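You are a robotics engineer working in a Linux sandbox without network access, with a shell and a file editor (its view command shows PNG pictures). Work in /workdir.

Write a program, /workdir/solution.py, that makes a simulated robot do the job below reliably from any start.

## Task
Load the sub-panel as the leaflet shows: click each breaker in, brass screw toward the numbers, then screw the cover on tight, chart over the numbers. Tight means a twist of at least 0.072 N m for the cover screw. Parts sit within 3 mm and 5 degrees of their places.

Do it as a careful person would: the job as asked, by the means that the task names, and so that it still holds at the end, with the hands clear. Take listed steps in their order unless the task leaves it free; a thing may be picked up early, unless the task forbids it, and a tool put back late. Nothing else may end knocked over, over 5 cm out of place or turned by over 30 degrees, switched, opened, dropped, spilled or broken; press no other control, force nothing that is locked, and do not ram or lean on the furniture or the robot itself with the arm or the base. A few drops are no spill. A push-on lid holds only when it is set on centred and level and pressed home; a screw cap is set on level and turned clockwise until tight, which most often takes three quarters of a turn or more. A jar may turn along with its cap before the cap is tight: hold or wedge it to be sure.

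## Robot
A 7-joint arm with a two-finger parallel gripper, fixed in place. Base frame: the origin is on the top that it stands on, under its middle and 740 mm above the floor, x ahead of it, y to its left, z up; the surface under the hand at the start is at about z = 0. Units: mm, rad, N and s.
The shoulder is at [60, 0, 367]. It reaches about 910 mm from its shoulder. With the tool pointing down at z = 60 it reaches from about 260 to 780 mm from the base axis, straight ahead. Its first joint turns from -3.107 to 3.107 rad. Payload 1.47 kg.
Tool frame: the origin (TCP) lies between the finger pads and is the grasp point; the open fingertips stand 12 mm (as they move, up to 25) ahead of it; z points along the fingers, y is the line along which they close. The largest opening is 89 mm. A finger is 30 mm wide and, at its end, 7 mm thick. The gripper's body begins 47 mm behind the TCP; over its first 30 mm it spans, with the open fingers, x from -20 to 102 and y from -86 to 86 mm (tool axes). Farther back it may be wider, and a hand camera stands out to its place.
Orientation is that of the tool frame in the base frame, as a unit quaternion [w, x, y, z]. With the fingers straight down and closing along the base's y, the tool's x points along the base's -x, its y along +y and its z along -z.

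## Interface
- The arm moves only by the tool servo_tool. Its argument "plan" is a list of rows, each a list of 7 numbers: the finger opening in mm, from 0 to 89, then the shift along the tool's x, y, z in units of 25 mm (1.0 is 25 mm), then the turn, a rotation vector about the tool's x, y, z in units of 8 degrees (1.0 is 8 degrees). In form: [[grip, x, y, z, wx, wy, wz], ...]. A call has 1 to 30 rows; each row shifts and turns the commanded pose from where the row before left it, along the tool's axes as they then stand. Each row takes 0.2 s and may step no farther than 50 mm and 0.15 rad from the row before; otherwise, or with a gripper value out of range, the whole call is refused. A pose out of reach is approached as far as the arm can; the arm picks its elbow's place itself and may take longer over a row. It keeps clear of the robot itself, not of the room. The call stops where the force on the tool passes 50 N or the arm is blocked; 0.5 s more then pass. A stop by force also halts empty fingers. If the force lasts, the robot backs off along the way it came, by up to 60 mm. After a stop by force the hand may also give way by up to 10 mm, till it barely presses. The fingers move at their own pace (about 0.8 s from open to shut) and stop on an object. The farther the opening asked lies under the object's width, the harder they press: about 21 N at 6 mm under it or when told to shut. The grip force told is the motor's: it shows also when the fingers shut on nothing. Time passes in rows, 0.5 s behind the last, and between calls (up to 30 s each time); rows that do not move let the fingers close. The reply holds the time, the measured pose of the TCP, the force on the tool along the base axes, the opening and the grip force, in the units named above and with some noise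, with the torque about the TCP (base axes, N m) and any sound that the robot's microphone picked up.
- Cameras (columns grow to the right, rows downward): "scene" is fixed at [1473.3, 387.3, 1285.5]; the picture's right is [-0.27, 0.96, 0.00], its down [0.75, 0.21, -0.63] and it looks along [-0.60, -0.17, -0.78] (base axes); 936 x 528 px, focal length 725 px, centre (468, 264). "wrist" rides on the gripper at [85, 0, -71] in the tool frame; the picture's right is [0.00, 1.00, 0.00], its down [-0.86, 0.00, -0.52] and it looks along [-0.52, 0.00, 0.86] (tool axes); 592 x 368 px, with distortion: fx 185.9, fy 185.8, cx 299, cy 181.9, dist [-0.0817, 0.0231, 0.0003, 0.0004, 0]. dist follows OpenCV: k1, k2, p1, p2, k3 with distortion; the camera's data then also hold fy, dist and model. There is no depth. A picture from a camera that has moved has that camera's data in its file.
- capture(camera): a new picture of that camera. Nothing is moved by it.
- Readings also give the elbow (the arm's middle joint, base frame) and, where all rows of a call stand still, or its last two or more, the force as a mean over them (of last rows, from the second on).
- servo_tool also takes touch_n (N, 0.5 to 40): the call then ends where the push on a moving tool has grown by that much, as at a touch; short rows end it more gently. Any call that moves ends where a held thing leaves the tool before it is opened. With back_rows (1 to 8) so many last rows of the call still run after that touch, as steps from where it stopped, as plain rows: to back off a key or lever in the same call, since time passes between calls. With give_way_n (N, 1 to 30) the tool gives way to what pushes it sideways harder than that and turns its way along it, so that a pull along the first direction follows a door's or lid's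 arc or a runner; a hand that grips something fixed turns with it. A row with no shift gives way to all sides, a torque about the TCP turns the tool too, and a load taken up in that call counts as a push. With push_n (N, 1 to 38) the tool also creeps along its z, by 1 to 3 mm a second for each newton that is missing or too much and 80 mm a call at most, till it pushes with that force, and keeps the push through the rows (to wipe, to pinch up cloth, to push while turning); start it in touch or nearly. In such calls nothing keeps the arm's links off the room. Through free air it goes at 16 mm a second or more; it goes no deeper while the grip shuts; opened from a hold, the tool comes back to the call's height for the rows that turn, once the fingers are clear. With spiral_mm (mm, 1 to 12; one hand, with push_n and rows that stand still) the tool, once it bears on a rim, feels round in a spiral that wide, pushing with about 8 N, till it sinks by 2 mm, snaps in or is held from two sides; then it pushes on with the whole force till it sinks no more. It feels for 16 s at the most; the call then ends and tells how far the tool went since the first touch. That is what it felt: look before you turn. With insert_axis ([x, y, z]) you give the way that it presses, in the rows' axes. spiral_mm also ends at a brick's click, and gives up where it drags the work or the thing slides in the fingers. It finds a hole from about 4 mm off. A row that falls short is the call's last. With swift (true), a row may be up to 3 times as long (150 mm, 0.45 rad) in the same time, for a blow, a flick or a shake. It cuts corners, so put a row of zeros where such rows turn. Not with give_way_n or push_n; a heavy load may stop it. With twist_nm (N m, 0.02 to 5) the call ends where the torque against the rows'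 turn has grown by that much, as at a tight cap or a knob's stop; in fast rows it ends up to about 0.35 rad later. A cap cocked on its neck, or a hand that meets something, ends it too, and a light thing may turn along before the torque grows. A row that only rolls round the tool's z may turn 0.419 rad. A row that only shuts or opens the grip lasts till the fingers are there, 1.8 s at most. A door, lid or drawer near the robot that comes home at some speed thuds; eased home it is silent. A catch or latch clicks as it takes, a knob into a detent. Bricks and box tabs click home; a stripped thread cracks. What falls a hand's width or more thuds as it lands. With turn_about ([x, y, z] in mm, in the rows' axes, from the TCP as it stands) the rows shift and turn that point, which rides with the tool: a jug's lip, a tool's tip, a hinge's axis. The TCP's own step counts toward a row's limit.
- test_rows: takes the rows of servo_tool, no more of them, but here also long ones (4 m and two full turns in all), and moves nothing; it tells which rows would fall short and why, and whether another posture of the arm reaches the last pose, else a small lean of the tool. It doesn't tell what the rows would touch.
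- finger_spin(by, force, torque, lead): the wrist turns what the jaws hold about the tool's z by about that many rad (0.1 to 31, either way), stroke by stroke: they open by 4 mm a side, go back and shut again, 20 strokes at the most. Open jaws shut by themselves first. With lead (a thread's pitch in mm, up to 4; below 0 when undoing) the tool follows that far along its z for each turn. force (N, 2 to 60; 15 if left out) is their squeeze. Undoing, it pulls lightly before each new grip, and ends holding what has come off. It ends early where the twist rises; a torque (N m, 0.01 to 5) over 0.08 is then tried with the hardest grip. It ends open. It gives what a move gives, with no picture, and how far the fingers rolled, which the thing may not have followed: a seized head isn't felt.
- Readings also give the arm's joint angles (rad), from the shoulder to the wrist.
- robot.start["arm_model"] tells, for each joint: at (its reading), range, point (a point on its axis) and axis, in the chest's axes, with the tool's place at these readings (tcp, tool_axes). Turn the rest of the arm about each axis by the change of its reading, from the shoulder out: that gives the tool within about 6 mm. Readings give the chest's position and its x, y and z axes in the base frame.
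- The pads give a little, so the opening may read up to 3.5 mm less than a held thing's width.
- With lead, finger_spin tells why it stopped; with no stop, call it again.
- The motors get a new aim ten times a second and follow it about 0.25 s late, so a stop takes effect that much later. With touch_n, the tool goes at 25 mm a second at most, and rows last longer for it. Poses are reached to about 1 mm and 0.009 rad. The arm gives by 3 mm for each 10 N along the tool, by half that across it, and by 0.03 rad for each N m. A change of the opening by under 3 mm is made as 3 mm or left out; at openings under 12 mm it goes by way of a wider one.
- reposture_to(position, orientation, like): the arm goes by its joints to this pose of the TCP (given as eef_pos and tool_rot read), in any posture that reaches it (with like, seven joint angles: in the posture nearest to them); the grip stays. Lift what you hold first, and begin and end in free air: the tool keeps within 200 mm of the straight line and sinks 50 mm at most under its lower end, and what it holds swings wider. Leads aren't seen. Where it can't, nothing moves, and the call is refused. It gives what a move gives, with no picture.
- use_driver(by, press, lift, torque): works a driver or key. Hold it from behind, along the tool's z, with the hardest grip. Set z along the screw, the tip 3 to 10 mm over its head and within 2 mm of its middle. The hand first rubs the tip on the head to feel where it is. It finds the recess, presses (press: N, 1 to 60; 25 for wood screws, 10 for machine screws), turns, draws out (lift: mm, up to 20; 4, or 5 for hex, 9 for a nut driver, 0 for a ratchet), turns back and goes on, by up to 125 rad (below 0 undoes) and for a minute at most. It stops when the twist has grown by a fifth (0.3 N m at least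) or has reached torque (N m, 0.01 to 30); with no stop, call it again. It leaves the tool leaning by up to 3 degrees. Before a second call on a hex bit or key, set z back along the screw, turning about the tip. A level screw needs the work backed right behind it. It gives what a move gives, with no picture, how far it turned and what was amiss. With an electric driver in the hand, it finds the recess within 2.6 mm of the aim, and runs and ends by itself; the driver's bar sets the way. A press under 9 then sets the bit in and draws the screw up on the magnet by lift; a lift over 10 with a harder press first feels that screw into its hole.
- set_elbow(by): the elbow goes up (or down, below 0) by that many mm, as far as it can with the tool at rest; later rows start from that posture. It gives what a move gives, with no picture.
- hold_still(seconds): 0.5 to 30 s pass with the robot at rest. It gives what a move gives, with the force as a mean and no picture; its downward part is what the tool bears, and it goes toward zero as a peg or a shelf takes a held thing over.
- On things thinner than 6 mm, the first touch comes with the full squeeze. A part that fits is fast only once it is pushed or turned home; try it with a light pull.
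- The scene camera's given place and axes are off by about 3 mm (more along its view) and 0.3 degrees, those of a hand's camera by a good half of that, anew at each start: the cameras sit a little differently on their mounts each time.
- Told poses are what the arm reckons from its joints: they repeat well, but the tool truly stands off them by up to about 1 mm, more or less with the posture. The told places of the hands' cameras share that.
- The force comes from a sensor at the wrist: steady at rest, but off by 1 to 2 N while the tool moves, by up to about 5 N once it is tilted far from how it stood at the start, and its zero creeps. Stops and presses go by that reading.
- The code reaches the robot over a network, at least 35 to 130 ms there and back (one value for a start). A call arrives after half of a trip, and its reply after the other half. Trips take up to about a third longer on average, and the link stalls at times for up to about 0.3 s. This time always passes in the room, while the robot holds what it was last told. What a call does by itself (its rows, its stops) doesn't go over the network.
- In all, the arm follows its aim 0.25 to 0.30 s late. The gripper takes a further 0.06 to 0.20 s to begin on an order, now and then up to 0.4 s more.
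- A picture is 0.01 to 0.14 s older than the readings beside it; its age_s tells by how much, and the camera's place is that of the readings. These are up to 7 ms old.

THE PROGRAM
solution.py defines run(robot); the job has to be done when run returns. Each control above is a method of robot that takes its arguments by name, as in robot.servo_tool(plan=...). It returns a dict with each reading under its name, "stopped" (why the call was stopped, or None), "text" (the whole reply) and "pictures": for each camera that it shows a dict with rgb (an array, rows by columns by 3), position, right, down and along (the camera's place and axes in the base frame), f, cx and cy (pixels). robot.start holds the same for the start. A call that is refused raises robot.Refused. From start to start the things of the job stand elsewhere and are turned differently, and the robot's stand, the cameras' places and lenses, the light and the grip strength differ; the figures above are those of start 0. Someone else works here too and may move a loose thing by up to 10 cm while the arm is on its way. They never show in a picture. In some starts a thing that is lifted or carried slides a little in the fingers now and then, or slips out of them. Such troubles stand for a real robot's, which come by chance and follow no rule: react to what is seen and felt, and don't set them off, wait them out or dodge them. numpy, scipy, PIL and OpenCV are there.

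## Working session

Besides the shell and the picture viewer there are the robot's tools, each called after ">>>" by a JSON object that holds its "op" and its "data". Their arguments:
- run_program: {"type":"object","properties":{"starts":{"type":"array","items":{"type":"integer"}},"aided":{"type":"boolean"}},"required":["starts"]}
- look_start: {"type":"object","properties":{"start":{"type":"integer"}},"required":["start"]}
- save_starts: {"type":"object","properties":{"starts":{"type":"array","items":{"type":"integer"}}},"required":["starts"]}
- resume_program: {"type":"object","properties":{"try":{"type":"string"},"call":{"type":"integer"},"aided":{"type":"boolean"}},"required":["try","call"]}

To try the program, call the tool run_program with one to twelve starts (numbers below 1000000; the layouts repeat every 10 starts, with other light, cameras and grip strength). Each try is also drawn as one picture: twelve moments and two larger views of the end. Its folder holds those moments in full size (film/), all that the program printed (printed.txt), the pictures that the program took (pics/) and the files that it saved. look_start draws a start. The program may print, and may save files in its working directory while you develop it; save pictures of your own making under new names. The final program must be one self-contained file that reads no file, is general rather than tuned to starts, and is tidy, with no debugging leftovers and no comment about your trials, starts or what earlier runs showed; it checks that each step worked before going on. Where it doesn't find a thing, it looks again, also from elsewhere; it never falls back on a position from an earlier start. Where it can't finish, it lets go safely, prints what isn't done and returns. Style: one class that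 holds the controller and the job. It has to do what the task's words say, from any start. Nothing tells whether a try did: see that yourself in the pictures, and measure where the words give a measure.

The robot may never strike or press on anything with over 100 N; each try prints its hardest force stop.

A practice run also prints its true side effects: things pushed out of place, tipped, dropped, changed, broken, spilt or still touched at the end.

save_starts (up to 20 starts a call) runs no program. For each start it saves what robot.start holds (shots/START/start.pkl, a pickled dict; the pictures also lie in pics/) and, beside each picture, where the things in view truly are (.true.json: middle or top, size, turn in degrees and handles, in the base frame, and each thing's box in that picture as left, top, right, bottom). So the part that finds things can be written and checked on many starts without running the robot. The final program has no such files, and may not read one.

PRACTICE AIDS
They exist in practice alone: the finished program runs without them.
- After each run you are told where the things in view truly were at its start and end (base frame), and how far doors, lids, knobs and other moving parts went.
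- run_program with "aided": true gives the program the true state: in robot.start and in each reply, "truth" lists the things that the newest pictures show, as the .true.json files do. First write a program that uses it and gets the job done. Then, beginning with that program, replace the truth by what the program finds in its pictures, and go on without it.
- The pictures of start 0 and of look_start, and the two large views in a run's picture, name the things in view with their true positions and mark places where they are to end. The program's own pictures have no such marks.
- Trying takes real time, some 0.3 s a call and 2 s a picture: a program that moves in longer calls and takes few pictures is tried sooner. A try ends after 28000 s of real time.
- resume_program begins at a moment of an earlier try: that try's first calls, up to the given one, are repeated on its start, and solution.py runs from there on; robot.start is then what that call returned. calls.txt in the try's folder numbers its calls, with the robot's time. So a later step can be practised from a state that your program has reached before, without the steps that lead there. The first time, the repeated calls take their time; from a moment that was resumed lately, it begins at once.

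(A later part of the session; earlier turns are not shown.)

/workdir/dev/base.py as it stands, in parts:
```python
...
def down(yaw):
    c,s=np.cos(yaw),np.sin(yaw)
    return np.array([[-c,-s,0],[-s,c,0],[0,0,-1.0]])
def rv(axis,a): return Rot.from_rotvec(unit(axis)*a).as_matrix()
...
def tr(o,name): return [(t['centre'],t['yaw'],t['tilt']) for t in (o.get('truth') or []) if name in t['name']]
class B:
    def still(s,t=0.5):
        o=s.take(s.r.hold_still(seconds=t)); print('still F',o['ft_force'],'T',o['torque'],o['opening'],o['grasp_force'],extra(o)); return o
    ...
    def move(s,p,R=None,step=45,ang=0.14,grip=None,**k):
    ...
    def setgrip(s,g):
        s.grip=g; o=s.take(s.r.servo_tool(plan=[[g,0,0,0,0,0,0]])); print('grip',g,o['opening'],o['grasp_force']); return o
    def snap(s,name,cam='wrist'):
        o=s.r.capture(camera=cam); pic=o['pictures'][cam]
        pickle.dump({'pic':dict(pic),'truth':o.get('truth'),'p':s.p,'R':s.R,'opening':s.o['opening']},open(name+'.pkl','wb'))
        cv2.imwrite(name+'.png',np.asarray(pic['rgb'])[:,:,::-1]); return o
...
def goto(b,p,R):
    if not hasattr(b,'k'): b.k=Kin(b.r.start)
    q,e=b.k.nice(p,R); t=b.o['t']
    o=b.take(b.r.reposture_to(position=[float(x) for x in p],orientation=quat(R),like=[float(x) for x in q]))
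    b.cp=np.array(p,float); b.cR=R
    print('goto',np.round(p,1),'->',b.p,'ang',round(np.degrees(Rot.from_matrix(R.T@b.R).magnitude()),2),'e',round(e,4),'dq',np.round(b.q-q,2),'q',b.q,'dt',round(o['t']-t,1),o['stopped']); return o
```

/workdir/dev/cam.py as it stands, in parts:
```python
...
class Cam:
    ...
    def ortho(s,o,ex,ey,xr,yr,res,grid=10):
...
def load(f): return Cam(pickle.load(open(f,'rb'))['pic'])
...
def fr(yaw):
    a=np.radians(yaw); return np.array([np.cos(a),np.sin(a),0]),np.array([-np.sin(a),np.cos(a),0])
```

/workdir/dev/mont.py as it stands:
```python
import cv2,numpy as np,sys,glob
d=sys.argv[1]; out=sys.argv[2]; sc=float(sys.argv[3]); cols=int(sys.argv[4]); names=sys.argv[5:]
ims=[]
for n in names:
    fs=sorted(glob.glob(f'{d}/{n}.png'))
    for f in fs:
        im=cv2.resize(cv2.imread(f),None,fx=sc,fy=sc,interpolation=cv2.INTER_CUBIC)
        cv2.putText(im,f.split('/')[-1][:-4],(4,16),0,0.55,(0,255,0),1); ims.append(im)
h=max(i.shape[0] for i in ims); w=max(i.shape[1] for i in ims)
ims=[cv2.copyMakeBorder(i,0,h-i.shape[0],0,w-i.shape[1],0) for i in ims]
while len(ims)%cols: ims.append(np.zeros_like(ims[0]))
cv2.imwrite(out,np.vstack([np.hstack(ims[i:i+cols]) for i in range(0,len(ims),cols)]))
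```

>>> {"op": "run_program", "data": {"starts": [0,5], "aided": true}}

```text
start 0: the program ran to its end; ended at 67 s after 42 calls; force stops 0; side effects: none; picture: runs/007_start0/film.png
truly, at the start (base frame, mm): grey sub-panel middle [605.0, 89.0, 33.0], turned 45.0 degrees; sub-panel cover middle [741.0, 437.0, 29.0], turned 119.0 degrees; twenty amp breaker middle [294.0, -316.0, 12.0], turned -46.0 degrees; ground fault breaker middle [362.0, -12.0, 12.0], turned 56.0 degrees; ground fault breaker middle [339.0, 141.0, 12.0], turned 40.0 degrees; fifteen amp breaker middle [460.0, 206.0, 12.0], turned 157.0 degrees; twenty amp breaker middle [530.0, -163.0, 12.0], turned 58.0 degrees; fifteen amp breaker middle [357.0, -209.0, 12.0], turned -41.0 degrees; ground fault breaker middle [185.0, -74.0, 37.0], turned -30.0 degrees; fifteen amp breaker middle [268.0, 62.0, 12.0], turned 53.0 degrees; twenty amp breaker middle [463.0, -264.0, 12.0], turned 166.0 degrees; fifteen amp breaker middle [343.0, -111.0, 37.0], turned 43.0 degrees; cover screw middle [436.0, -345.0, 4.0], turned -75.0 degrees; cover screw middle [408.0, 82.0, 4.0], turned 0.0 degrees
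truly, at the end (base frame, mm): grey sub-panel middle [605.0, 88.0, 33.0], turned 45.0 degrees; sub-panel cover middle [741.0, 437.0, 29.0], turned 119.0 degrees; twenty amp breaker middle [294.0, -316.0, 37.0], turned -46.0 degrees; ground fault breaker middle [362.0, -12.0, 12.0], turned 56.0 degrees; ground fault breaker middle [339.0, 141.0, 12.0], turned 40.0 degrees; fifteen amp breaker middle [460.0, 206.0, 12.0], turned 157.0 degrees; twenty amp breaker middle [530.0, -163.0, 12.0], turned 58.0 degrees; fifteen amp breaker middle [357.0, -209.0, 12.0], turned -41.0 degrees; ground fault breaker middle [185.0, -74.0, 37.0], turned -30.0 degrees; fifteen amp breaker middle [268.0, 62.0, 12.0], turned 53.0 degrees; twenty amp breaker middle [463.0, -264.0, 12.0], turned 166.0 degrees; fifteen amp breaker middle [577.0, 62.0, 54.0], turned 45.0 degrees
 367.0]
chest axes: [[1.0, 0.0, 0.0001], [0.0, 1.0, 0.0], [-0.0001, 0.0, 1.0]]
still F [3.3, -0.3, 7.4] T [0.07, -0.23, -0.08] 41.9 20.6 {'mean force': [3.32, -0.35, 7.44]}
STOP stopped in row 3: the force on the tool changed by as much as was asked; the commanded pose now lies on the row's line, as far along as the tool got
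move [580.3  65.3  92.9] -> [580.2  65.5  90.1] ang 0.56 F [0.7, -0.5, 1.1] T [0.03, -0.04, 0.0] o 41.9 20.8 {'stopped in row 3': "the force on the tool changed by as much as was asked; the commanded pose now lies on the row's line, as far along as the tool got"}
still F [0.4, -0.6, 0.8] T [0.08, -0.04, 0.0] 41.9 20.4 {'mean force': [0.44, -0.56, 0.92]}
grip 58 58.2 0.1
move [580.2  65.5 140.1] -> [579.7  65.5 140.1] ang 0.0 F [-0.3, 0.2, -0.1] T [-0.03, -0.03, -0.01] o 58.2 0.1 
[([460.0, 206.0, 12.0], 157.0, 90), ([357.0, -209.0, 12.0], -41.0, 90), ([268.0, 62.0, 12.0], 53.0, 90), ([577.0, 62.0, 54.0], 45.0, 0)]
move [580.2  65.5 220.1] -> [580.   65.2 219.5] ang 0.0 F [-0.6, 0.3, -0.1] T [-0.04, -0.09, 0.0] o 58.2 0.1 
goto [ 267.3 -288.4  159.4] -> [ 266.8 -288.5  159.8] ang 0.3 e 0.0001 dq [ 0.1  -0.   -0.11 -0.    0.   -0.01 -0.01] q [-0.86  -0.12  -0.11   2.82   2.824  0.351 -2.965] dt 4.0 None
move [ 247.7 -268.    57.7] -> [ 247.4 -267.9   57.6] ang 0.14 F [-0.8, 1.7, -1.4] T [-0.26, -0.18, -0.07] o 58.2 0.0 
move [ 267.3 -288.4   29.4] -> [ 267.5 -287.9   29.5] ang 0.14 F [-0.9, 1.7, -1.0] T [-0.25, -0.17, -0.06] o 58.2 0.0 
grip 0 41.9 21.4
move [ 267.3 -288.4  129.4] -> [ 267.3 -288.1  129.6] ang 0.21 F [-1.3, 1.5, -1.9] T [-0.19, -0.16, -0.03] o 41.9 21.0 
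still F [-1.1, 1.6, -2.2] T [-0.22, -0.17, -0.04] 41.9 20.2 {'mean force': [-1.25, 1.55, -2.08]}
move [ 305.8 -328.2  124.9] -> [ 306.6 -328.5  125.9] ang 0.19 F [1.1, -0.7, 0.8] T [-0.09, -0.04, 0.03] o 41.9 20.8 
STOP stopped in row 27: the force on the tool changed by as much as was asked; the commanded pose now lies on the row's line, as far along as the tool got
move [ 305.8 -328.2   69.9] -> [ 306.  -328.1   75.2] ang 0.25 F [0.7, -0.8, 2.2] T [-0.06, -0.08, 0.01] o 41.9 20.5 {'stopped in row 27': "the force on the tool changed by as much as was asked; the commanded pose now lies on the row's line, as far along as the tool got"}
grip 58 58.2 0.0
move [ 325.6 -348.4  103.5] -> [ 325.5 -348.2  103.5] ang 0.0 F [0.9, -1.2, 1.4] T [0.03, -0.01, -0.03] o 58.2 0.2 
[([294.0, -316.0, 37.0], -46.0, 0), ([530.0, -163.0, 12.0], 58.0, 90), ([463.0, -264.0, 12.0], 166.0, 90)]

start 5: the program ran to its end; ended at 94 s after 72 calls; force stops 0; side effects: none; picture: runs/007_start5/film.png
truly, at the start (base frame, mm): grey sub-panel middle [605.0, 18.0, 33.0], turned 45.0 degrees; sub-panel cover middle [749.0, 326.0, 29.0], turned -46.0 degrees; twenty amp breaker middle [352.0, -429.0, 12.0], turned -29.0 degrees; ground fault breaker middle [348.0, -80.0, 12.0], turned 35.0 degrees; ground fault breaker middle [523.0, -220.0, 12.0], turned -58.0 degrees; fifteen amp breaker middle [365.0, 57.0, 12.0], turned -159.0 degrees; twenty amp breaker middle [473.0, -348.0, 12.0], turned -48.0 degrees; fifteen amp breaker middle [281.0, -356.0, 12.0], turned 49.0 degrees; ground fault breaker middle [564.0, 250.0, 12.0], turned 46.0 degrees; fifteen amp breaker middle [489.0, 187.0, 12.0], turned 54.0 degrees; twenty amp breaker middle [429.0, -272.0, 12.0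], turned 132.0 degrees; fifteen amp breaker middle [349.0, -241.0, 12.0], turned 121.0 degrees; cover screw middle [413.0, 87.0, 4.0], turned -174.0 degrees; leaflet middle [318.0, 260.0, 133.0], turned 41.0 degrees
truly, at the end (base frame, mm): grey sub-panel middle [605.0, 18.0, 33.0], turned 45.0 degrees; sub-panel cover middle [611.0, 41.0, 79.0], turned 33.0 degrees; twenty amp breaker middle [352.0, -429.0, 12.0], turned -29.0 degrees; ground fault breaker middle [348.0, -80.0, 12.0], turned 35.0 degrees; ground fault breaker middle [523.0, -220.0, 12.0], turned -58.0 degrees; fifteen amp breaker middle [365.0, 57.0, 12.0], turned -159.0 degrees; twenty amp breaker middle [473.0, -348.0, 12.0], turned -48.0 degrees; fifteen amp breaker middle [281.0, -356.0, 12.0], turned 49.0 degrees; ground fault breaker middle [564.0, 250.0, 12.0], turned 46.0 degrees; fifteen amp breaker middle [489.0, 187.0, 12.0], turned 54.0 degrees; twenty amp breaker middle [429.0, -272.0, 12.0], turned 132.0 degrees; fifteen amp breaker middle [349.0, -241.0, 12.0], turned 121.0 degrees; cover screw middle [180.0, -256.0, 4.0], turned -9.0 degrees; cross screwdriver middle [682.0, -121.0, 15.0], turned 38.0 degrees; leaflet middle [318.0, 260.0, 133.0], turned 41.0 degrees
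50.7 2.2 
grip 15 15.7 1.6
move [605.  18. 168.] -> [604.5  16.6 167.5] ang 0.16 F [0.3, 0.1, 0.0] T [-0.02, 0.05, 0.0] o 14.8 0.0 
move [605.  18. 170.] -> [604.5  17.  170.6] ang 0.11 F [0.1, -0.2, 0.3] T [0.03, 0.01, 0.0] o 88.8 0.1 
goto [527.   96.  163.3] -> [527.3  96.2 163.8] ang 0.27 e 0.0 dq [-0.02  0.    0.02 -0.   -0.02  0.    0.01] q [ 0.218  0.243  0.024  2.288 -0.311  0.541  1.288] dt 5.5 None
move [527.   96.  123.3] -> [527.5  95.9 124.4] ang 0.22 F [-0.3, 0.4, 0.3] T [-0.06, -0.04, -0.01] o 88.8 0.2 
move [527.  96. 170.] -> [526.6  95.9 169.7] ang 0.2 F [0.4, -0.2, 0.1] T [0.02, 0.06, -0.01] o 88.8 0.1 
goto [658.5 -35.5 163.3] -> [657.8 -33.8 163.9] ang 0.27 e 0.0001 dq [ 0.02 -0.   -0.02  0.    0.01 -0.    0.  ] q [-0.01   0.55  -0.017  1.819 -0.188  0.654  0.906] dt 2.0 None
move [658.5 -35.5 123.3] -> [659.2 -36.3 124.2] ang 0.22 F [0.1, 0.1, 0.2] T [-0.01, 0.01, 0.0] o 88.8 0.0 
move [658.5 -35.5 170. ] -> [658.  -35.9 170.2] ang 0.22 F [0.3, 0.1, 0.0] T [-0.02, 0.05, -0.01] o 88.8 0.1 
goto [722.6 135.6 163.3] -> [723.  135.4 163.9] ang 0.26 e 0.0 dq [ 0.02 -0.   -0.06  0.    0.05 -0.   -0.02] q [ 0.255  1.127 -0.058  0.744 -0.04   1.419  2.588] dt 2.8 None
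move [722.6 135.6 123.3] -> [725.4 135.9 128.7] ang 0.56 F [0.1, -0.1, 1.6] T [0.04, -0.03, -0.01] o 88.8 0.3 
move [722.6 135.6 170. ] -> [722.2 135.6 169.7] ang 0.26 F [-0.3, -0.5, 0.2] T [0.08, -0.05, -0.01] o 88.8 0.0 
goto [511.9 -75.1 163.3] -> [511.9 -75.  163.3] ang 0.18 e 0.0004 dq [ 0.04  0.   -0.04 -0.    0.01 -0.   -0.01] q [-0.072  0.29  -0.042  2.171 -0.176  0.799  2.377] dt 2.3 None
move [511.9 -75.1 123.3] -> [512.2 -75.6 123.1] ang 0.24 F [-0.1, 0.0, 0.2] T [0.01, -0.02, 0.0] o 88.8 0.1 
move [511.9 -75.1 170. ] -> [511.8 -74.6 170.2] ang 0.17 F [-0.7, -0.1, 0.1] T [0.03, -0.1, 0.0] o 88.8 0.1 
goto [683.2 120.8 163.3] -> [683.6 121.1 163.2] ang 0.23 e 0.0 dq [ 0.01  0.   -0.01  0.    0.01 -0.   -0.01] q [ 0.237  0.679 -0.007  1.592 -0.199  0.789  1.15 ] dt 2.1 None
move [683.2 120.8 123.3] -> [684.6 121.1 125.5] ang 0.33 F [0.2, 0.0, 1.2] T [0.02, 0.04, -0.01] o 88.8 0.1 
move [683.2 120.8 170. ] -> [683.9 120.7 170.5] ang 0.19 F [0.0, 0.0, 0.3] T [-0.01, 0.0, 0.0] o 88.8 0.1 
goto [502.2 -60.2 163.3] -> [502.5 -60.9 163.7] ang 0.37 e 0.0002 dq [ 0.05 -0.   -0.05  0.    0.   -0.   -0.  ] q [-0.07   0.143 -0.047  2.449 -0.26   0.422  0.901] dt 1.7 None
move [502.2 -60.2 123.3] -> [501.7 -60.5 123.1] ang 0.16 F [0.2, -0.3, -0.2] T [0.01, 0.03, -0.01] o 88.8 0.1
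```

```bash
cd /workdir; head -24 runs/007_start0/printed.txt | cut -c1-260; head -42 runs/007_start5/printed.txt | cut -c1-130; python3 dev/mont.py runs/007_start0 v/a.png 1.0 3 up1 up3 in1 in3 in4 l0 l2 l3 l4; python3 dev/mont.py runs/007_start5 v/b.png 1.0 3 c2 c3 c4 c5 c6 c7
```

```text
goto [ 343. -111.  160.] -> [ 343.4 -110.8  159.7] ang 0.25 e 0.0007 dq [ 0.04  0.   -0.04  0.   -0.03 -0.    0.03] q [-0.335 -0.211 -0.04   2.831 -0.026  0.522 -1.098] dt 4.6 None
move [ 345.9 -108.3  110. ] -> [ 345.9 -108.   109.9] ang 0.18 F [0.1, 0.0, 0.3] T [-0.01, 0.01, 0.0] o 57.9 0.1 
move [ 345.9 -108.3   73.5] -> [ 346.  -108.2   73.3] ang 0.21 F [0.0, 0.1, 0.1] T [-0.02, 0.0, -0.01] o 57.9 0.1 
grip 0 41.9 20.9
still F [-0.1, -0.1, 0.0] T [0.0, -0.04, -0.01] 41.9 20.9 {'mean force': [-0.09, -0.05, 0.04]}
move [ 345.9 -108.3  160. ] -> [ 345.3 -108.3  159.1] ang 0.21 F [0.1, 0.2, -1.4] T [-0.04, 0.03, -0.01] o 41.9 21.2 
still F [0.0, -0.2, -0.9] T [0.03, -0.01, -0.01] 41.9 20.7 {'mean force': [-0.25, -0.1, -0.91]}
move [580.3  64.5 160. ] -> [581.1  64.6 160.3] ang 0.12 F [0.2, 0.1, -0.8] T [-0.02, 0.02, -0.01] o 41.9 21.4 
move [580.3  64.5 115. ] -> [581.7  64.6 116.4] ang 0.12 F [0.5, 0.2, -0.9] T [-0.03, 0.02, 0.01] o 41.9 20.9 
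STOP stopped in row 15: the force on the tool changed by as much as was asked; the commanded pose now lies on the row's line, as far along as the tool got
move [580.3  64.5  80. ] -> [580.7  64.6  90.6] ang 0.12 F [0.6, -0.2, 0.0] T [0.04, 0.04, 0.0] o 41.9 21.1 {'stopped in row 15': "the force on the tool changed by as much as was asked; the commanded pose now lies on the row's line, as far along as the tool go
move [580.7  64.6  90.6] -> [580.3  65.3  89.9] ang 0.86 F [2.9, 0.5, 7.9] T [0.18, -0.3, -0.03] o 41.9 21.2 {'mean force': [-0.25, 0.99, 6.94], 'the tool went since the first touch': [-0.8, 0.5, -0.7]}
t: 36.2
eef_pos: [580.3, 65.3, 89.9]
tool_rot: [0.002, 0.922, 0.387, 0.006]
ft_force: [2.9, 0.5, 7.9]
mean force: [-0.25, 0.99, 6.94]
torque: [0.18, -0.3, -0.03]
opening: 41.9
grasp_force: 21.2
joint angles: [-0.04, 0.569, 0.164, 2.028, -0.171, 0.545, -0.552]
elbow: [260.9, 0.9, 586.0]
joints allow a turn about the tool's z of: [4.363, -3.142]
the tool went since the first touch: [-0.8, 0.5, -0.7]
goto [677.1 256.5 148. ] -> [676.9 256.4 147.6] ang 0.13 e 0.0 dq [ 0.02  0.   -0.02  0.    0.02  0.   -0.01] q [ 0.41   0.892 -0.
move [702.2 280.8  78. ] -> [702.  280.3  78. ] ang 0.15 F [-0.3, 0.2, 0.0] T [-0.02, -0.05, 0.0] o 88.8 0.0 
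move [702.2 280.8  38. ] -> [705.4 281.8  42.7] ang 0.5 F [0.7, -0.1, 1.7] T [0.03, 0.06, -0.01] o 88.8 0.6 
move [702.2 280.8  22.2] -> [702.2 281.3  21.6] ang 0.15 F [0.2, 0.0, 0.0] T [0.01, 0.03, 0.0] o 88.8 0.2 
grip 60 85.7 28.2
still F [0.1, 0.4, -0.2] T [-0.17, 0.29, -0.03] 85.7 27.2 {'mean force': [-0.8, -0.23, 1.16]}
move [702.2 280.8  32. ] -> [701.2 280.4  31.6] ang 0.59 F [1.0, 0.6, -5.4] T [-0.25, 0.27, -0.01] o 85.7 27.9 
still F [-0.3, -0.3, -5.3] T [-0.19, 0.19, 0.0] 85.7 28.0 {'mean force': [-0.28, -0.19, -5.37]}
[([748.0, 326.0, 39.0], -46.0, 0)]
move [702.2 280.8  52. ] -> [701.1 280.8  51.2] ang 0.25 F [-0.1, 0.3, -5.1] T [-0.27, 0.23, 0.0] o 85.7 28.3 
still F [-0.2, 0.3, -5.2] T [-0.27, 0.22, 0.0] 85.7 27.9 {'mean force': [-0.1, 0.28, -5.05]}
[([748.0, 325.0, 58.0], -46.0, 0)]
move [702.2 280.8 102. ] -> [702.2 281.2 101.4] ang 0.25 F [-0.5, -0.1, -5.3] T [-0.21, 0.16, 0.0] o 85.7 27.9 
still F [-0.5, -0.1, -5.2] T [-0.21, 0.17, 0.0] 85.7 28.2 {'mean force': [-0.44, -0.08, -5.23]}
[([749.0, 326.0, 108.0], -46.0, 0)]
still F [-0.5, 0.0, -5.2] T [-0.24, 0.16, 0.0] 85.7 28.4 {'mean force': [-0.46, -0.1, -5.21]}
[([749.0, 326.0, 108.0], -46.0, 0)]
move [702.2 280.8 138. ] -> [700.  279.1 132.6] ang 0.67 F [-1.1, -0.5, -8.5] T [-0.25, 0.21, 0.0] o 85.7 27.9 
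move [651. -28. 128.] -> [658.3   6.3 129.8] ang 11.4 F [0.1, -0.1, -5.3] T [-0.24, -0.16, 0.0] o 85.7 28.2 {'out of reach, approa
still F [0.1, -0.2, -5.0] T [-0.23, -0.17, 0.0] 85.7 27.8 {'mean force': [0.06, -0.25, -5.14]}
[([621.0, 63.0, 136.0], 34.0, 0)]
move [651. -28.  68.] -> [649.4 -20.8  79.1] ang 0.86 F [0.5, 1.4, -2.0] T [-0.44, -0.21, 0.02] o 85.7 28.0 
grip 89 88.8 0.0
move [649.4 -20.8 139.1] -> [648.5 -21.4 137.8] ang 0.16 F [0.0, -0.4, -0.4] T [0.06, -0.01, 0.0] o 88.8 0.1 
[([614.0, 34.0, 79.0], 33.0, 0)]
move [605.  18. 128.] -> [604.6  17.2 126.7] ang 0.2 F [0.1, 0.0, 0.0] T [0.0, 0.01, 0.0] o 15.1 0.0 
STOP stopped in row 9: the force on the tool changed by as much as was asked; the commanded pose now lies on the row's line, as fa
move [605.  18.  84.] -> [605.1  18.2  92.7] ang 0.2 F [-0.5, -0.1, 1.0] T [0.06, -0.01, 0.0] o 14.8 0.1 {'stopped in row 9': "the
grip 50 50.1 0.0
still F [0.0, 0.2, 0.0] T [-0.04, -0.01, 0.0] 50.1 0.1 {'mean force': [-0.08, 0.18, 0.02]}
move [605.  18.  94.] -> [604.3  18.1  93.7] ang 0.0 F [-0.1, 0.4, 0.1] T [-0.06, -0.02, 0.0] o 50.1 0.0 
still F [-0.2, 0.3, 0.1] T [-0.05, -0.02, 0.0] 50.1 0.0 {'mean force': [-0.08, 0.3, 0.16]}
[([614.0, 34.0, 79.0], 33.0, 0)]
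move [605.  18. 114.] -> [603.8  17.9 113.8] ang 0.16 F [0.0, 0.2, -0.1] T [-0.03, 0.0, 0.0] o 50.1 0.0 
still F [0.2, 0.1, 0.0] T [-0.02, 0.03, 0.0] 50.1 0.0 {'mean force': [0.11, 0.07, -0.09]}
[([614.0, 34.0, 79.0], 33.0, 0)]
move [605.  18.  84.] -> [605.4  17.   90.1] ang 0.16 F [-4.9, -1.9, 11.0] T [-0.01, 0.04, 0.03] o 50.7 2.2 
grip 15 15.7 1.6
move [605.  18. 168.] -> [604.5  16.6 167.5] ang 0.16 F [0.3, 0.1, 0.0] T [-0.02, 0.05, 0.0] o 14.8 0.0 
move [605.  18. 170.] -> [604.5  17.  170.6] ang 0.11 F [0.1, -0.2, 0.3] T [0.03, 0.01, 0.0] o 88.8 0.1 
goto [527.   96.  163.3] -> [527.3  96.2 163.8] ang 0.27 e 0.0 dq [-0.02  0.    0.02 -0.   -0.02  0.    0.01] q [ 0.218  0.243  0.
move [527.   96.  123.3] -> [527.5  95.9 124.4] ang 0.22 F [-0.3, 0.4, 0.3] T [-0.06, -0.04, -0.01] o 88.8 0.2 
```

View /workdir/v/a.png

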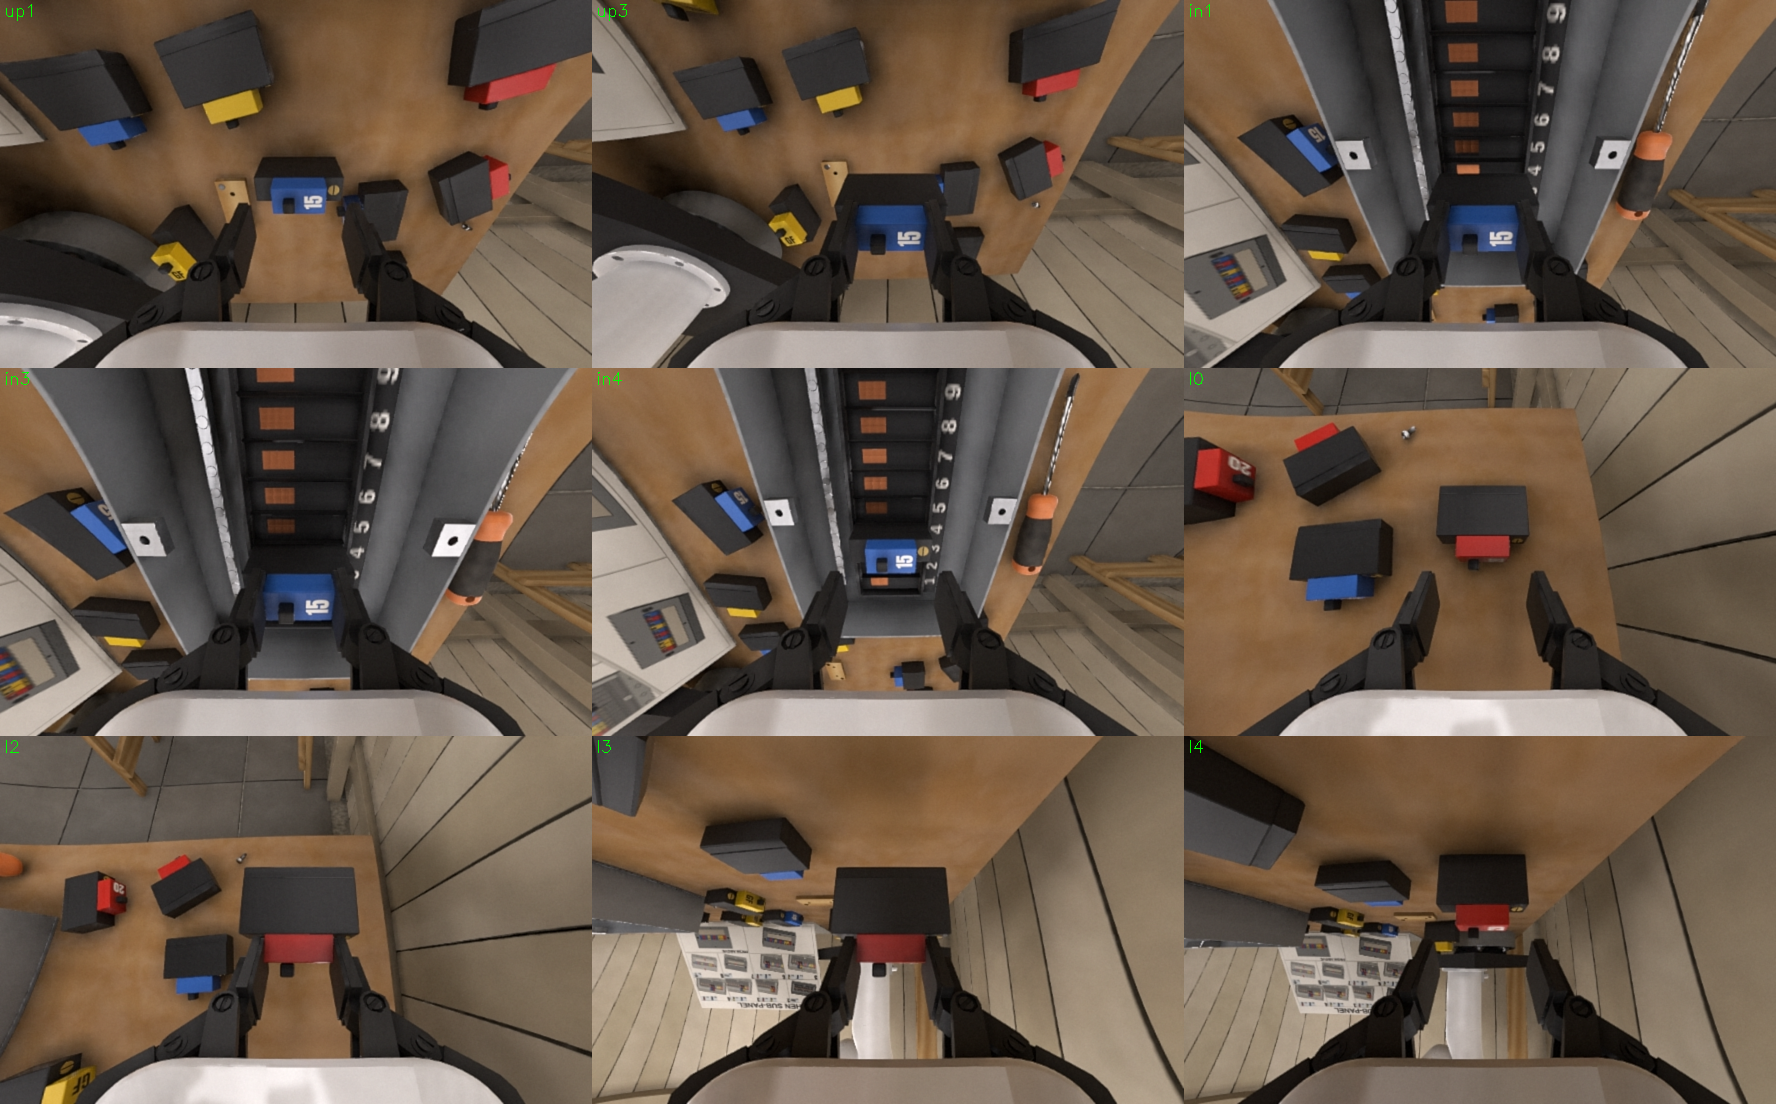

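View /workdir/v/b.png

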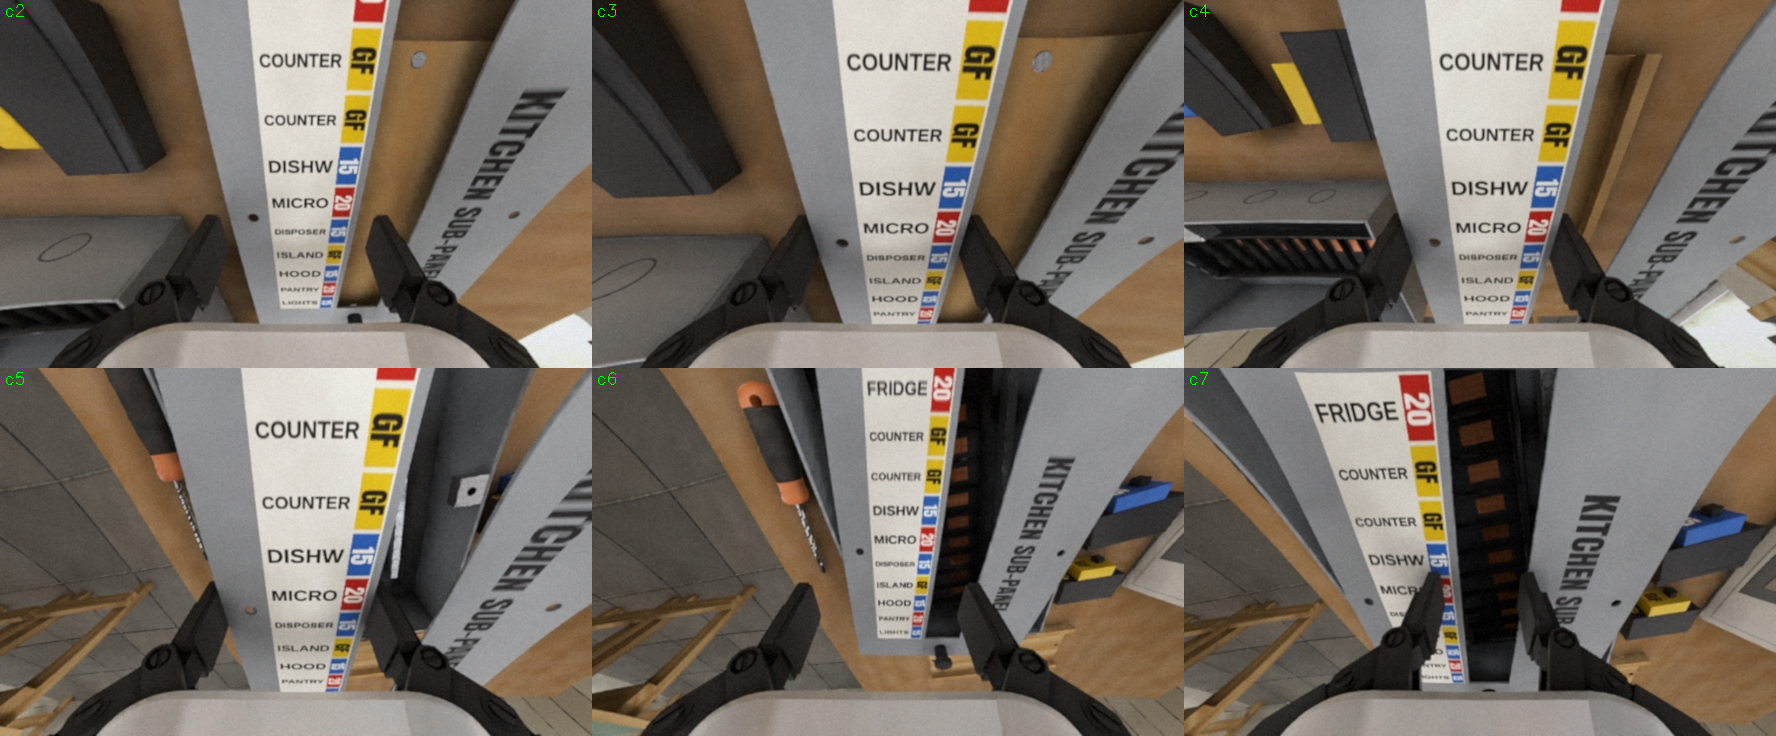

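```bash
cd /workdir; grep -i -E "sound|click|out of reach" runs/007_start*/printed.txt | cut -c1-600; sed -n 10p runs/007_start0/printed.txt; sed -n 25,28p runs/007_start0/printed.txt | cut -c1-200; python3 - <<'EOF'
import sys; sys.path.insert(0,'dev')
from cam import *
d='runs/007_start5/'
ex,ey=fr(33); c=np.array([611,41,68.])
ims=[load(d+'h0.pkl').ortho(c,ex,ey,(-180,180),(-115,115),0.4),load(d+'c8.pkl').ortho(c,ex,ey,(-180,180),(-115,115),0.4)]
d='runs/007_start0/'; ex,ey=fr(45)
ims+=[load(d+'in0.pkl').ortho([605,88.5,17.5],ex,ey,(-30,150),(-57.5,57.5),0.2),load(d+'in4.pkl').ortho([605,88.5,17.5],ex,ey,(-30,150),(-57.5,57.5),0.2)]
cv2.imwrite('v/a.png',np.vstack([np.hstack(ims[:2]),np.hstack(ims[2:])]))
EOF
```

```text
runs/007_start5/printed.txt:move [651. -28. 128.] -> [658.3   6.3 129.8] ang 11.4 F [0.1, -0.1, -5.3] T [-0.24, -0.16, 0.0] o 85.7 28.2 {'out of reach, approached as far as the arm can': 'row 15 (row 15: joint 7 at its end (1 is at the shoulder); short by 17.0 mm and 0.087 rad)'}
STOP stopped in row 15: the force on the tool changed by as much as was asked; the commanded pose now lies on the row's line, as far along as the tool got
chest position: [-0.2, -0.0, 367.0]
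chest axes: [[1.0, 0.0, 0.0001], [0.0, 1.0, 0.0], [-0.0001, 0.0, 1.0]]
still F [3.3, -0.3, 7.4] T [0.07, -0.23, -0.08] 41.9 20.6 {'mean force': [3.32, -0.35, 7.44]}
STOP stopped in row 3: the force on the tool changed by as much as was asked; the commanded pose now lies on the row's line, as far along as the tool got
```

View /workdir/v/a.png

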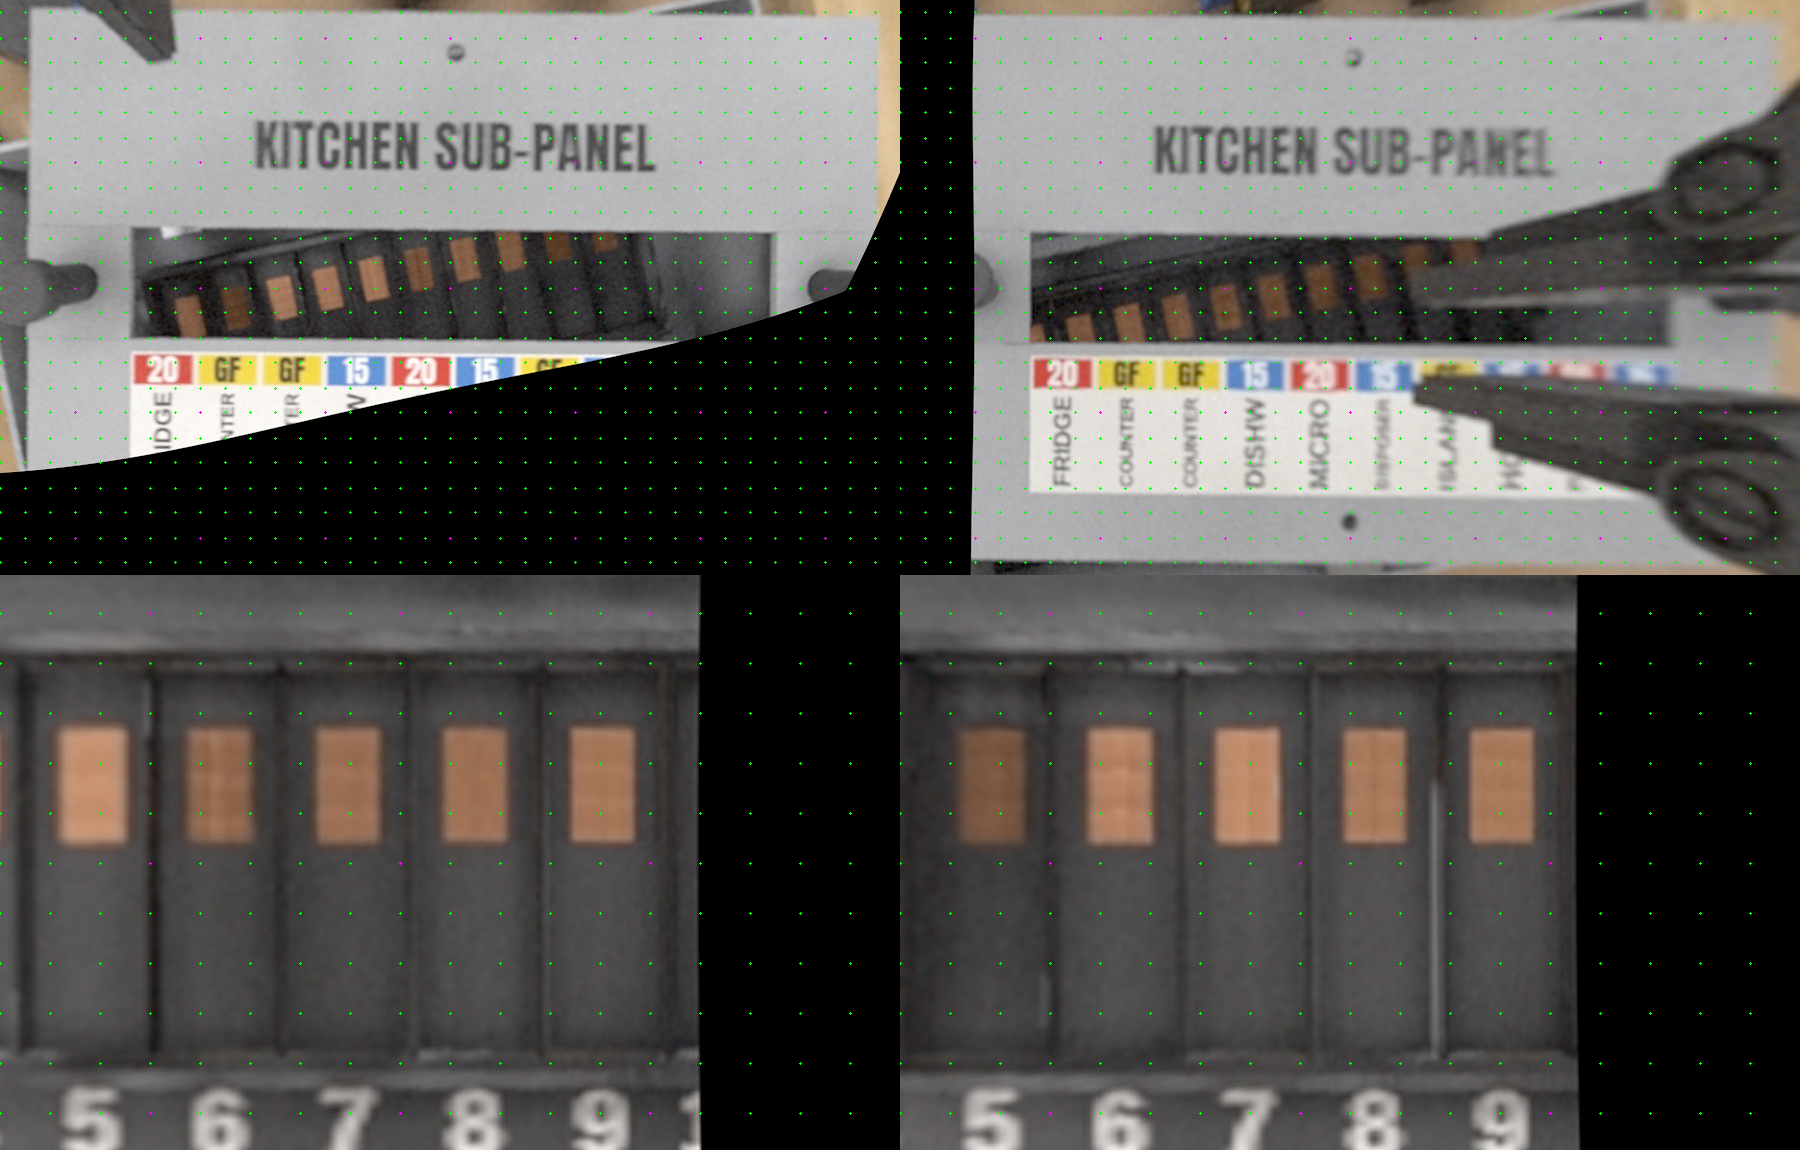

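```bash
cd /workdir; cat >> dev/base.py <<'EOF'
def fr(yaw):
    a=np.radians(yaw); return np.array([np.cos(a),np.sin(a),0]),np.array([-np.sin(a),np.cos(a),0])
Z=np.array([0,0,1.])
EOF
sed -i 's/^def extra(o): .*/def extra(o): return {k:v for k,v in o.items() if k not in STD and not k.startswith("stopped")} or ""/' dev/base.py
cat dev/base.py > solution.py; cat >> solution.py <<'EOF'
def run(robot):
    b=B(robot); r=np.radians
    R=down(r(43+180)); c=np.array([343,-111,0.]); ex,ey=fr(43)
    goto(b,c+Z*160,R); b.move(c+Z*110+ex*4,grip=58)
    b.move(c+ex*4+Z*(46.5+3+24),step=10); b.setgrip(0)
    b.move(c+ex*4+Z*160)
    ex,ey=fr(45); s=np.array([604.8,88.5,0])+ex*(25.6*(3-4.5)+4); R=down(r(225))
    b.move(s+Z*160,R); b.move(s+Z*105); b.still()
    b.move(s+Z*80,step=1,touch_n=3); b.still()
    for f in (5,10,15,20,25,30):
        b.move(b.cp,push_n=f); 
    b.move(b.cp+Z*8,step=1); b.still(); b.move(b.cp+Z*2,step=1); b.still()
    b.setgrip(58); b.move(b.cp+Z*50); print(tr(b.snap('in4'),'fifteen'))
    # screw
    c=np.array([436,-345,0.]); u,v=fr(105)
    R=down(r(105)); h=c+u*6
    goto(b,h+Z*120,R); b.move(h+Z*60,grip=24); b.snap('s0'); b.move(h+Z*20,step=2,touch_n=2); z0=b.p[2]; b.move(np.r_[h[:2],z0+1]); b.setgrip(0); b.snap('s1')
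    b.move(h+Z*60); b.snap('s2'); b.move(h+Z*60,down(r(225)),); b.move(np.r_[h[:2],z0+1.3],step=5); b.setgrip(24); b.move(h+Z*70); o=b.snap('s3'); t=tr(o,'screw'); print(t)
    t=[x for x in t if x[0][1]<-300][0]; u,v=fr(t[1]+180); h=np.array([*t[0][:2],0])+u*6
    a=r(62); zt=-(u*np.sin(a)+Z*np.cos(a)); xt=-u*np.cos(a)+Z*np.sin(a); R=np.c_[xt,np.cross(zt,xt),zt]
    p=h+Z*0.7+u*1-zt*25.2+xt*15
    goto(b,p+Z*100,R); b.move(p+Z*25); b.snap('s4'); b.move(p-Z*4,step=1,touch_n=2); print('dz',b.p-p); b.move(b.p+Z*0.7); pg=b.p.copy(); b.snap('s5'); b.setgrip(0); b.move(p+Z*100); b.snap('s6')
    ax=-(u*np.cos(r(11))+Z*np.sin(r(11))); tp=h+Z*4.2+ax*15
    tl=R.T@(tp-pg); al=R.T@ax; print('in hand',tl,al)
    hole=np.array([240.,-106.7,14]); 
    R2=down(r(225))@rv([0,1,0],np.arctan2(-al[0],al[2])); print(R2@al)
    goto(b,hole+Z*150-R2@tl,R2); b.move(hole+Z*30-R2@tl); b.snap('s7'); b.move(hole+Z*6-R2@tl,step=8); b.snap('s8')
    b.move(hole-Z*5-R2@tl,step=1,touch_n=1.5); print('tip',b.p+b.R@tl); b.snap('s9')
    if (b.p+b.R@tl)[2]>11:
        o=b.move(b.cp,push_n=4,spiral_mm=3,insert_axis=[float(x) for x in al]); print('tip',b.p+b.R@tl); b.snap('s10')
    b.setgrip(24); b.move(b.cp+Z*50); print(tr(b.snap('s11'),'screw'))
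EOF
```

```text
(no output)
```

>>> {"op": "run_program", "data": {"starts": [0], "aided": true}}

```text
start 0: the program ran to its end; ended at 74 s after 56 calls; force stops 0; side effects: none; picture: runs/008_start0/film.png
truly, at the start (base frame, mm): grey sub-panel middle [605.0, 89.0, 33.0], turned 45.0 degrees; sub-panel cover middle [741.0, 437.0, 29.0], turned 119.0 degrees; twenty amp breaker middle [294.0, -316.0, 12.0], turned -46.0 degrees; ground fault breaker middle [362.0, -12.0, 12.0], turned 56.0 degrees; ground fault breaker middle [339.0, 141.0, 12.0], turned 40.0 degrees; fifteen amp breaker middle [460.0, 206.0, 12.0], turned 157.0 degrees; twenty amp breaker middle [530.0, -163.0, 12.0], turned 58.0 degrees; fifteen amp breaker middle [357.0, -209.0, 12.0], turned -41.0 degrees; ground fault breaker middle [185.0, -74.0, 37.0], turned -30.0 degrees; fifteen amp breaker middle [268.0, 62.0, 12.0], turned 53.0 degrees; twenty amp breaker middle [463.0, -264.0, 12.0], turned 166.0 degrees; fifteen amp breaker middle [343.0, -111.0, 37.0], turned 43.0 degrees; cover screw middle [436.0, -345.0, 4.0], turned -75.0 degrees; cover screw middle [408.0, 82.0, 4.0], turned 0.0 degrees
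truly, at the end (base frame, mm): grey sub-panel middle [605.0, 89.0, 33.0], turned 45.0 degrees; sub-panel cover middle [741.0, 437.0, 29.0], turned 119.0 degrees; twenty amp breaker middle [294.0, -316.0, 12.0], turned -46.0 degrees; ground fault breaker middle [362.0, -12.0, 12.0], turned 56.0 degrees; ground fault breaker middle [339.0, 141.0, 12.0], turned 40.0 degrees; fifteen amp breaker middle [460.0, 206.0, 12.0], turned 157.0 degrees; twenty amp breaker middle [530.0, -163.0, 12.0], turned 58.0 degrees; fifteen amp breaker middle [357.0, -209.0, 12.0], turned -41.0 degrees; ground fault breaker middle [185.0, -74.0, 37.0], turned -30.0 degrees; fifteen amp breaker middle [268.0, 62.0, 12.0], turned 53.0 degrees; twenty amp breaker middle [463.0, -264.0, 12.0], turned 166.0 degrees; fifteen amp breaker middle [578.0, 62.0, 53.0], turned 45.0 degrees; cover screw middle [439.0, -336.0, 3.0], turned -9.0 degrees; leaflet middle [277.0, 314.0, 133.0], turned 43.0 degrees
 [ 434.2 -339.1   25.1] ang 0.17 F [0.0, 0.2, 0.8] T [-0.02, 0.02, -0.02] o 24.3 0.0 
move [ 434.4 -339.2   26.1] -> [ 434.5 -339.8   26. ] ang 0.0 F [-0.2, 0.0, -0.1] T [0.0, -0.02, -0.01] o 24.3 0.0 
grip 0 9.0 21.0
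move [ 434.4 -339.2   60. ] -> [ 434.5 -339.    60.2] ang 0.0 F [-0.2, 0.0, 0.2] T [0.0, -0.03, -0.01] o 9.0 20.9 
move [ 434.4 -339.2   60. ] -> [ 434.9 -339.3   59.7] ang 0.29 F [-0.5, 0.5, 0.0] T [-0.06, -0.07, 0.0] o 9.0 20.6 
move [ 434.4 -339.2   26.4] -> [ 434.7 -339.4   26.4] ang 0.26 F [-0.2, 0.1, 0.4] T [-0.02, -0.04, 0.0] o 9.0 21.0 
grip 24 24.0 0.1
move [ 434.4 -339.2   70. ] -> [ 433.9 -339.5   69.3] ang 0.26 F [-0.2, 0.1, 0.3] T [-0.01, -0.01, -0.01] o 24.0 0.1 
[([439.0, -336.0, 3.0], -9.0, 80), ([727.0, -30.0, 15.0], 51.0, 0)]
goto [ 417.1 -332.5  125.8] -> [ 416.7 -332.5  125.5] ang 0.22 e 0.0 dq [ 0.03 -0.   -0.04  0.    0.    0.01  0.01] q [-0.974  0.415 -0.035  2.447  2.147  0.922 -2.866] dt 3.8 None
move [ 417.1 -332.5   50.8] -> [ 417.1 -332.9   50.9] ang 0.13 F [-1.6, 1.4, -0.4] T [-0.11, -0.16, -0.17] o 24.0 0.0 
STOP stopped in row 18: the force on the tool changed by as much as was asked; the commanded pose now lies on the row's line, as far along as the tool got
move [ 417.1 -332.5   21.8] -> [ 417.3 -332.9   34.6] ang 0.12 F [-1.0, 1.7, -0.1] T [-0.12, -0.12, -0.21] o 24.0 0.0 
dz [ 0.23478603 -0.37412881  8.82510272]
move [ 417.3 -332.9   35.3] -> [ 417.2 -332.8   35.4] ang 0.0 F [-1.5, 1.3, -0.7] T [-0.1, -0.18, -0.16] o 24.0 0.2 
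grip 0 0.0 16.5
move [ 417.1 -332.5  125.8] -> [ 416.6 -331.7  125.4] ang 0.15 F [-1.3, 1.2, -0.5] T [-0.08, -0.17, -0.13] o 0.0 15.9 
in hand [-15.63572916  -0.24966865  43.14767306] [ 2.92371705e-01 -2.26675012e-17  9.56304756e-01]
[-1.94966436e-17  5.83335869e-18 -1.00000000e+00]
goto [259.7 -87.4 200.7] -> [259.8 -87.6 201. ] ang 0.31 e 0.0 dq [ 0.01 -0.01 -0.01  0.   -0.01  0.    0.  ] q [-0.188 -0.585 -0.005  2.943 -0.304  0.972 -0.785] dt 3.6 None
move [259.7 -87.4  80.7] -> [259.6 -87.8  80.1] ang 0.29 F [0.4, -0.2, -0.5] T [0.02, 0.07, -0.02] o 0.0 16.4 
move [259.7 -87.4  56.7] -> [259.6 -87.3  56.3] ang 0.08 F [0.1, 0.3, -0.2] T [-0.03, 0.01, 0.02] o 0.0 16.2 
move [259.7 -87.4  45.7] -> [259.5 -87.4  45.4] ang 0.1 F [0.0, 0.5, 0.2] T [-0.07, -0.01, 0.02] o 0.0 16.4 
tip [ 239.76477558 -106.66958936    8.71943438]
grip 24 24.0 0.1
move [259.7 -87.4  95.7] -> [259.4 -86.9  94.8] ang 0.12 F [0.1, 0.1, -0.3] T [-0.03, 0.03, -0.01] o 24.0 0.0 
[([439.0, -336.0, 3.0], -9.0, 80)]
```

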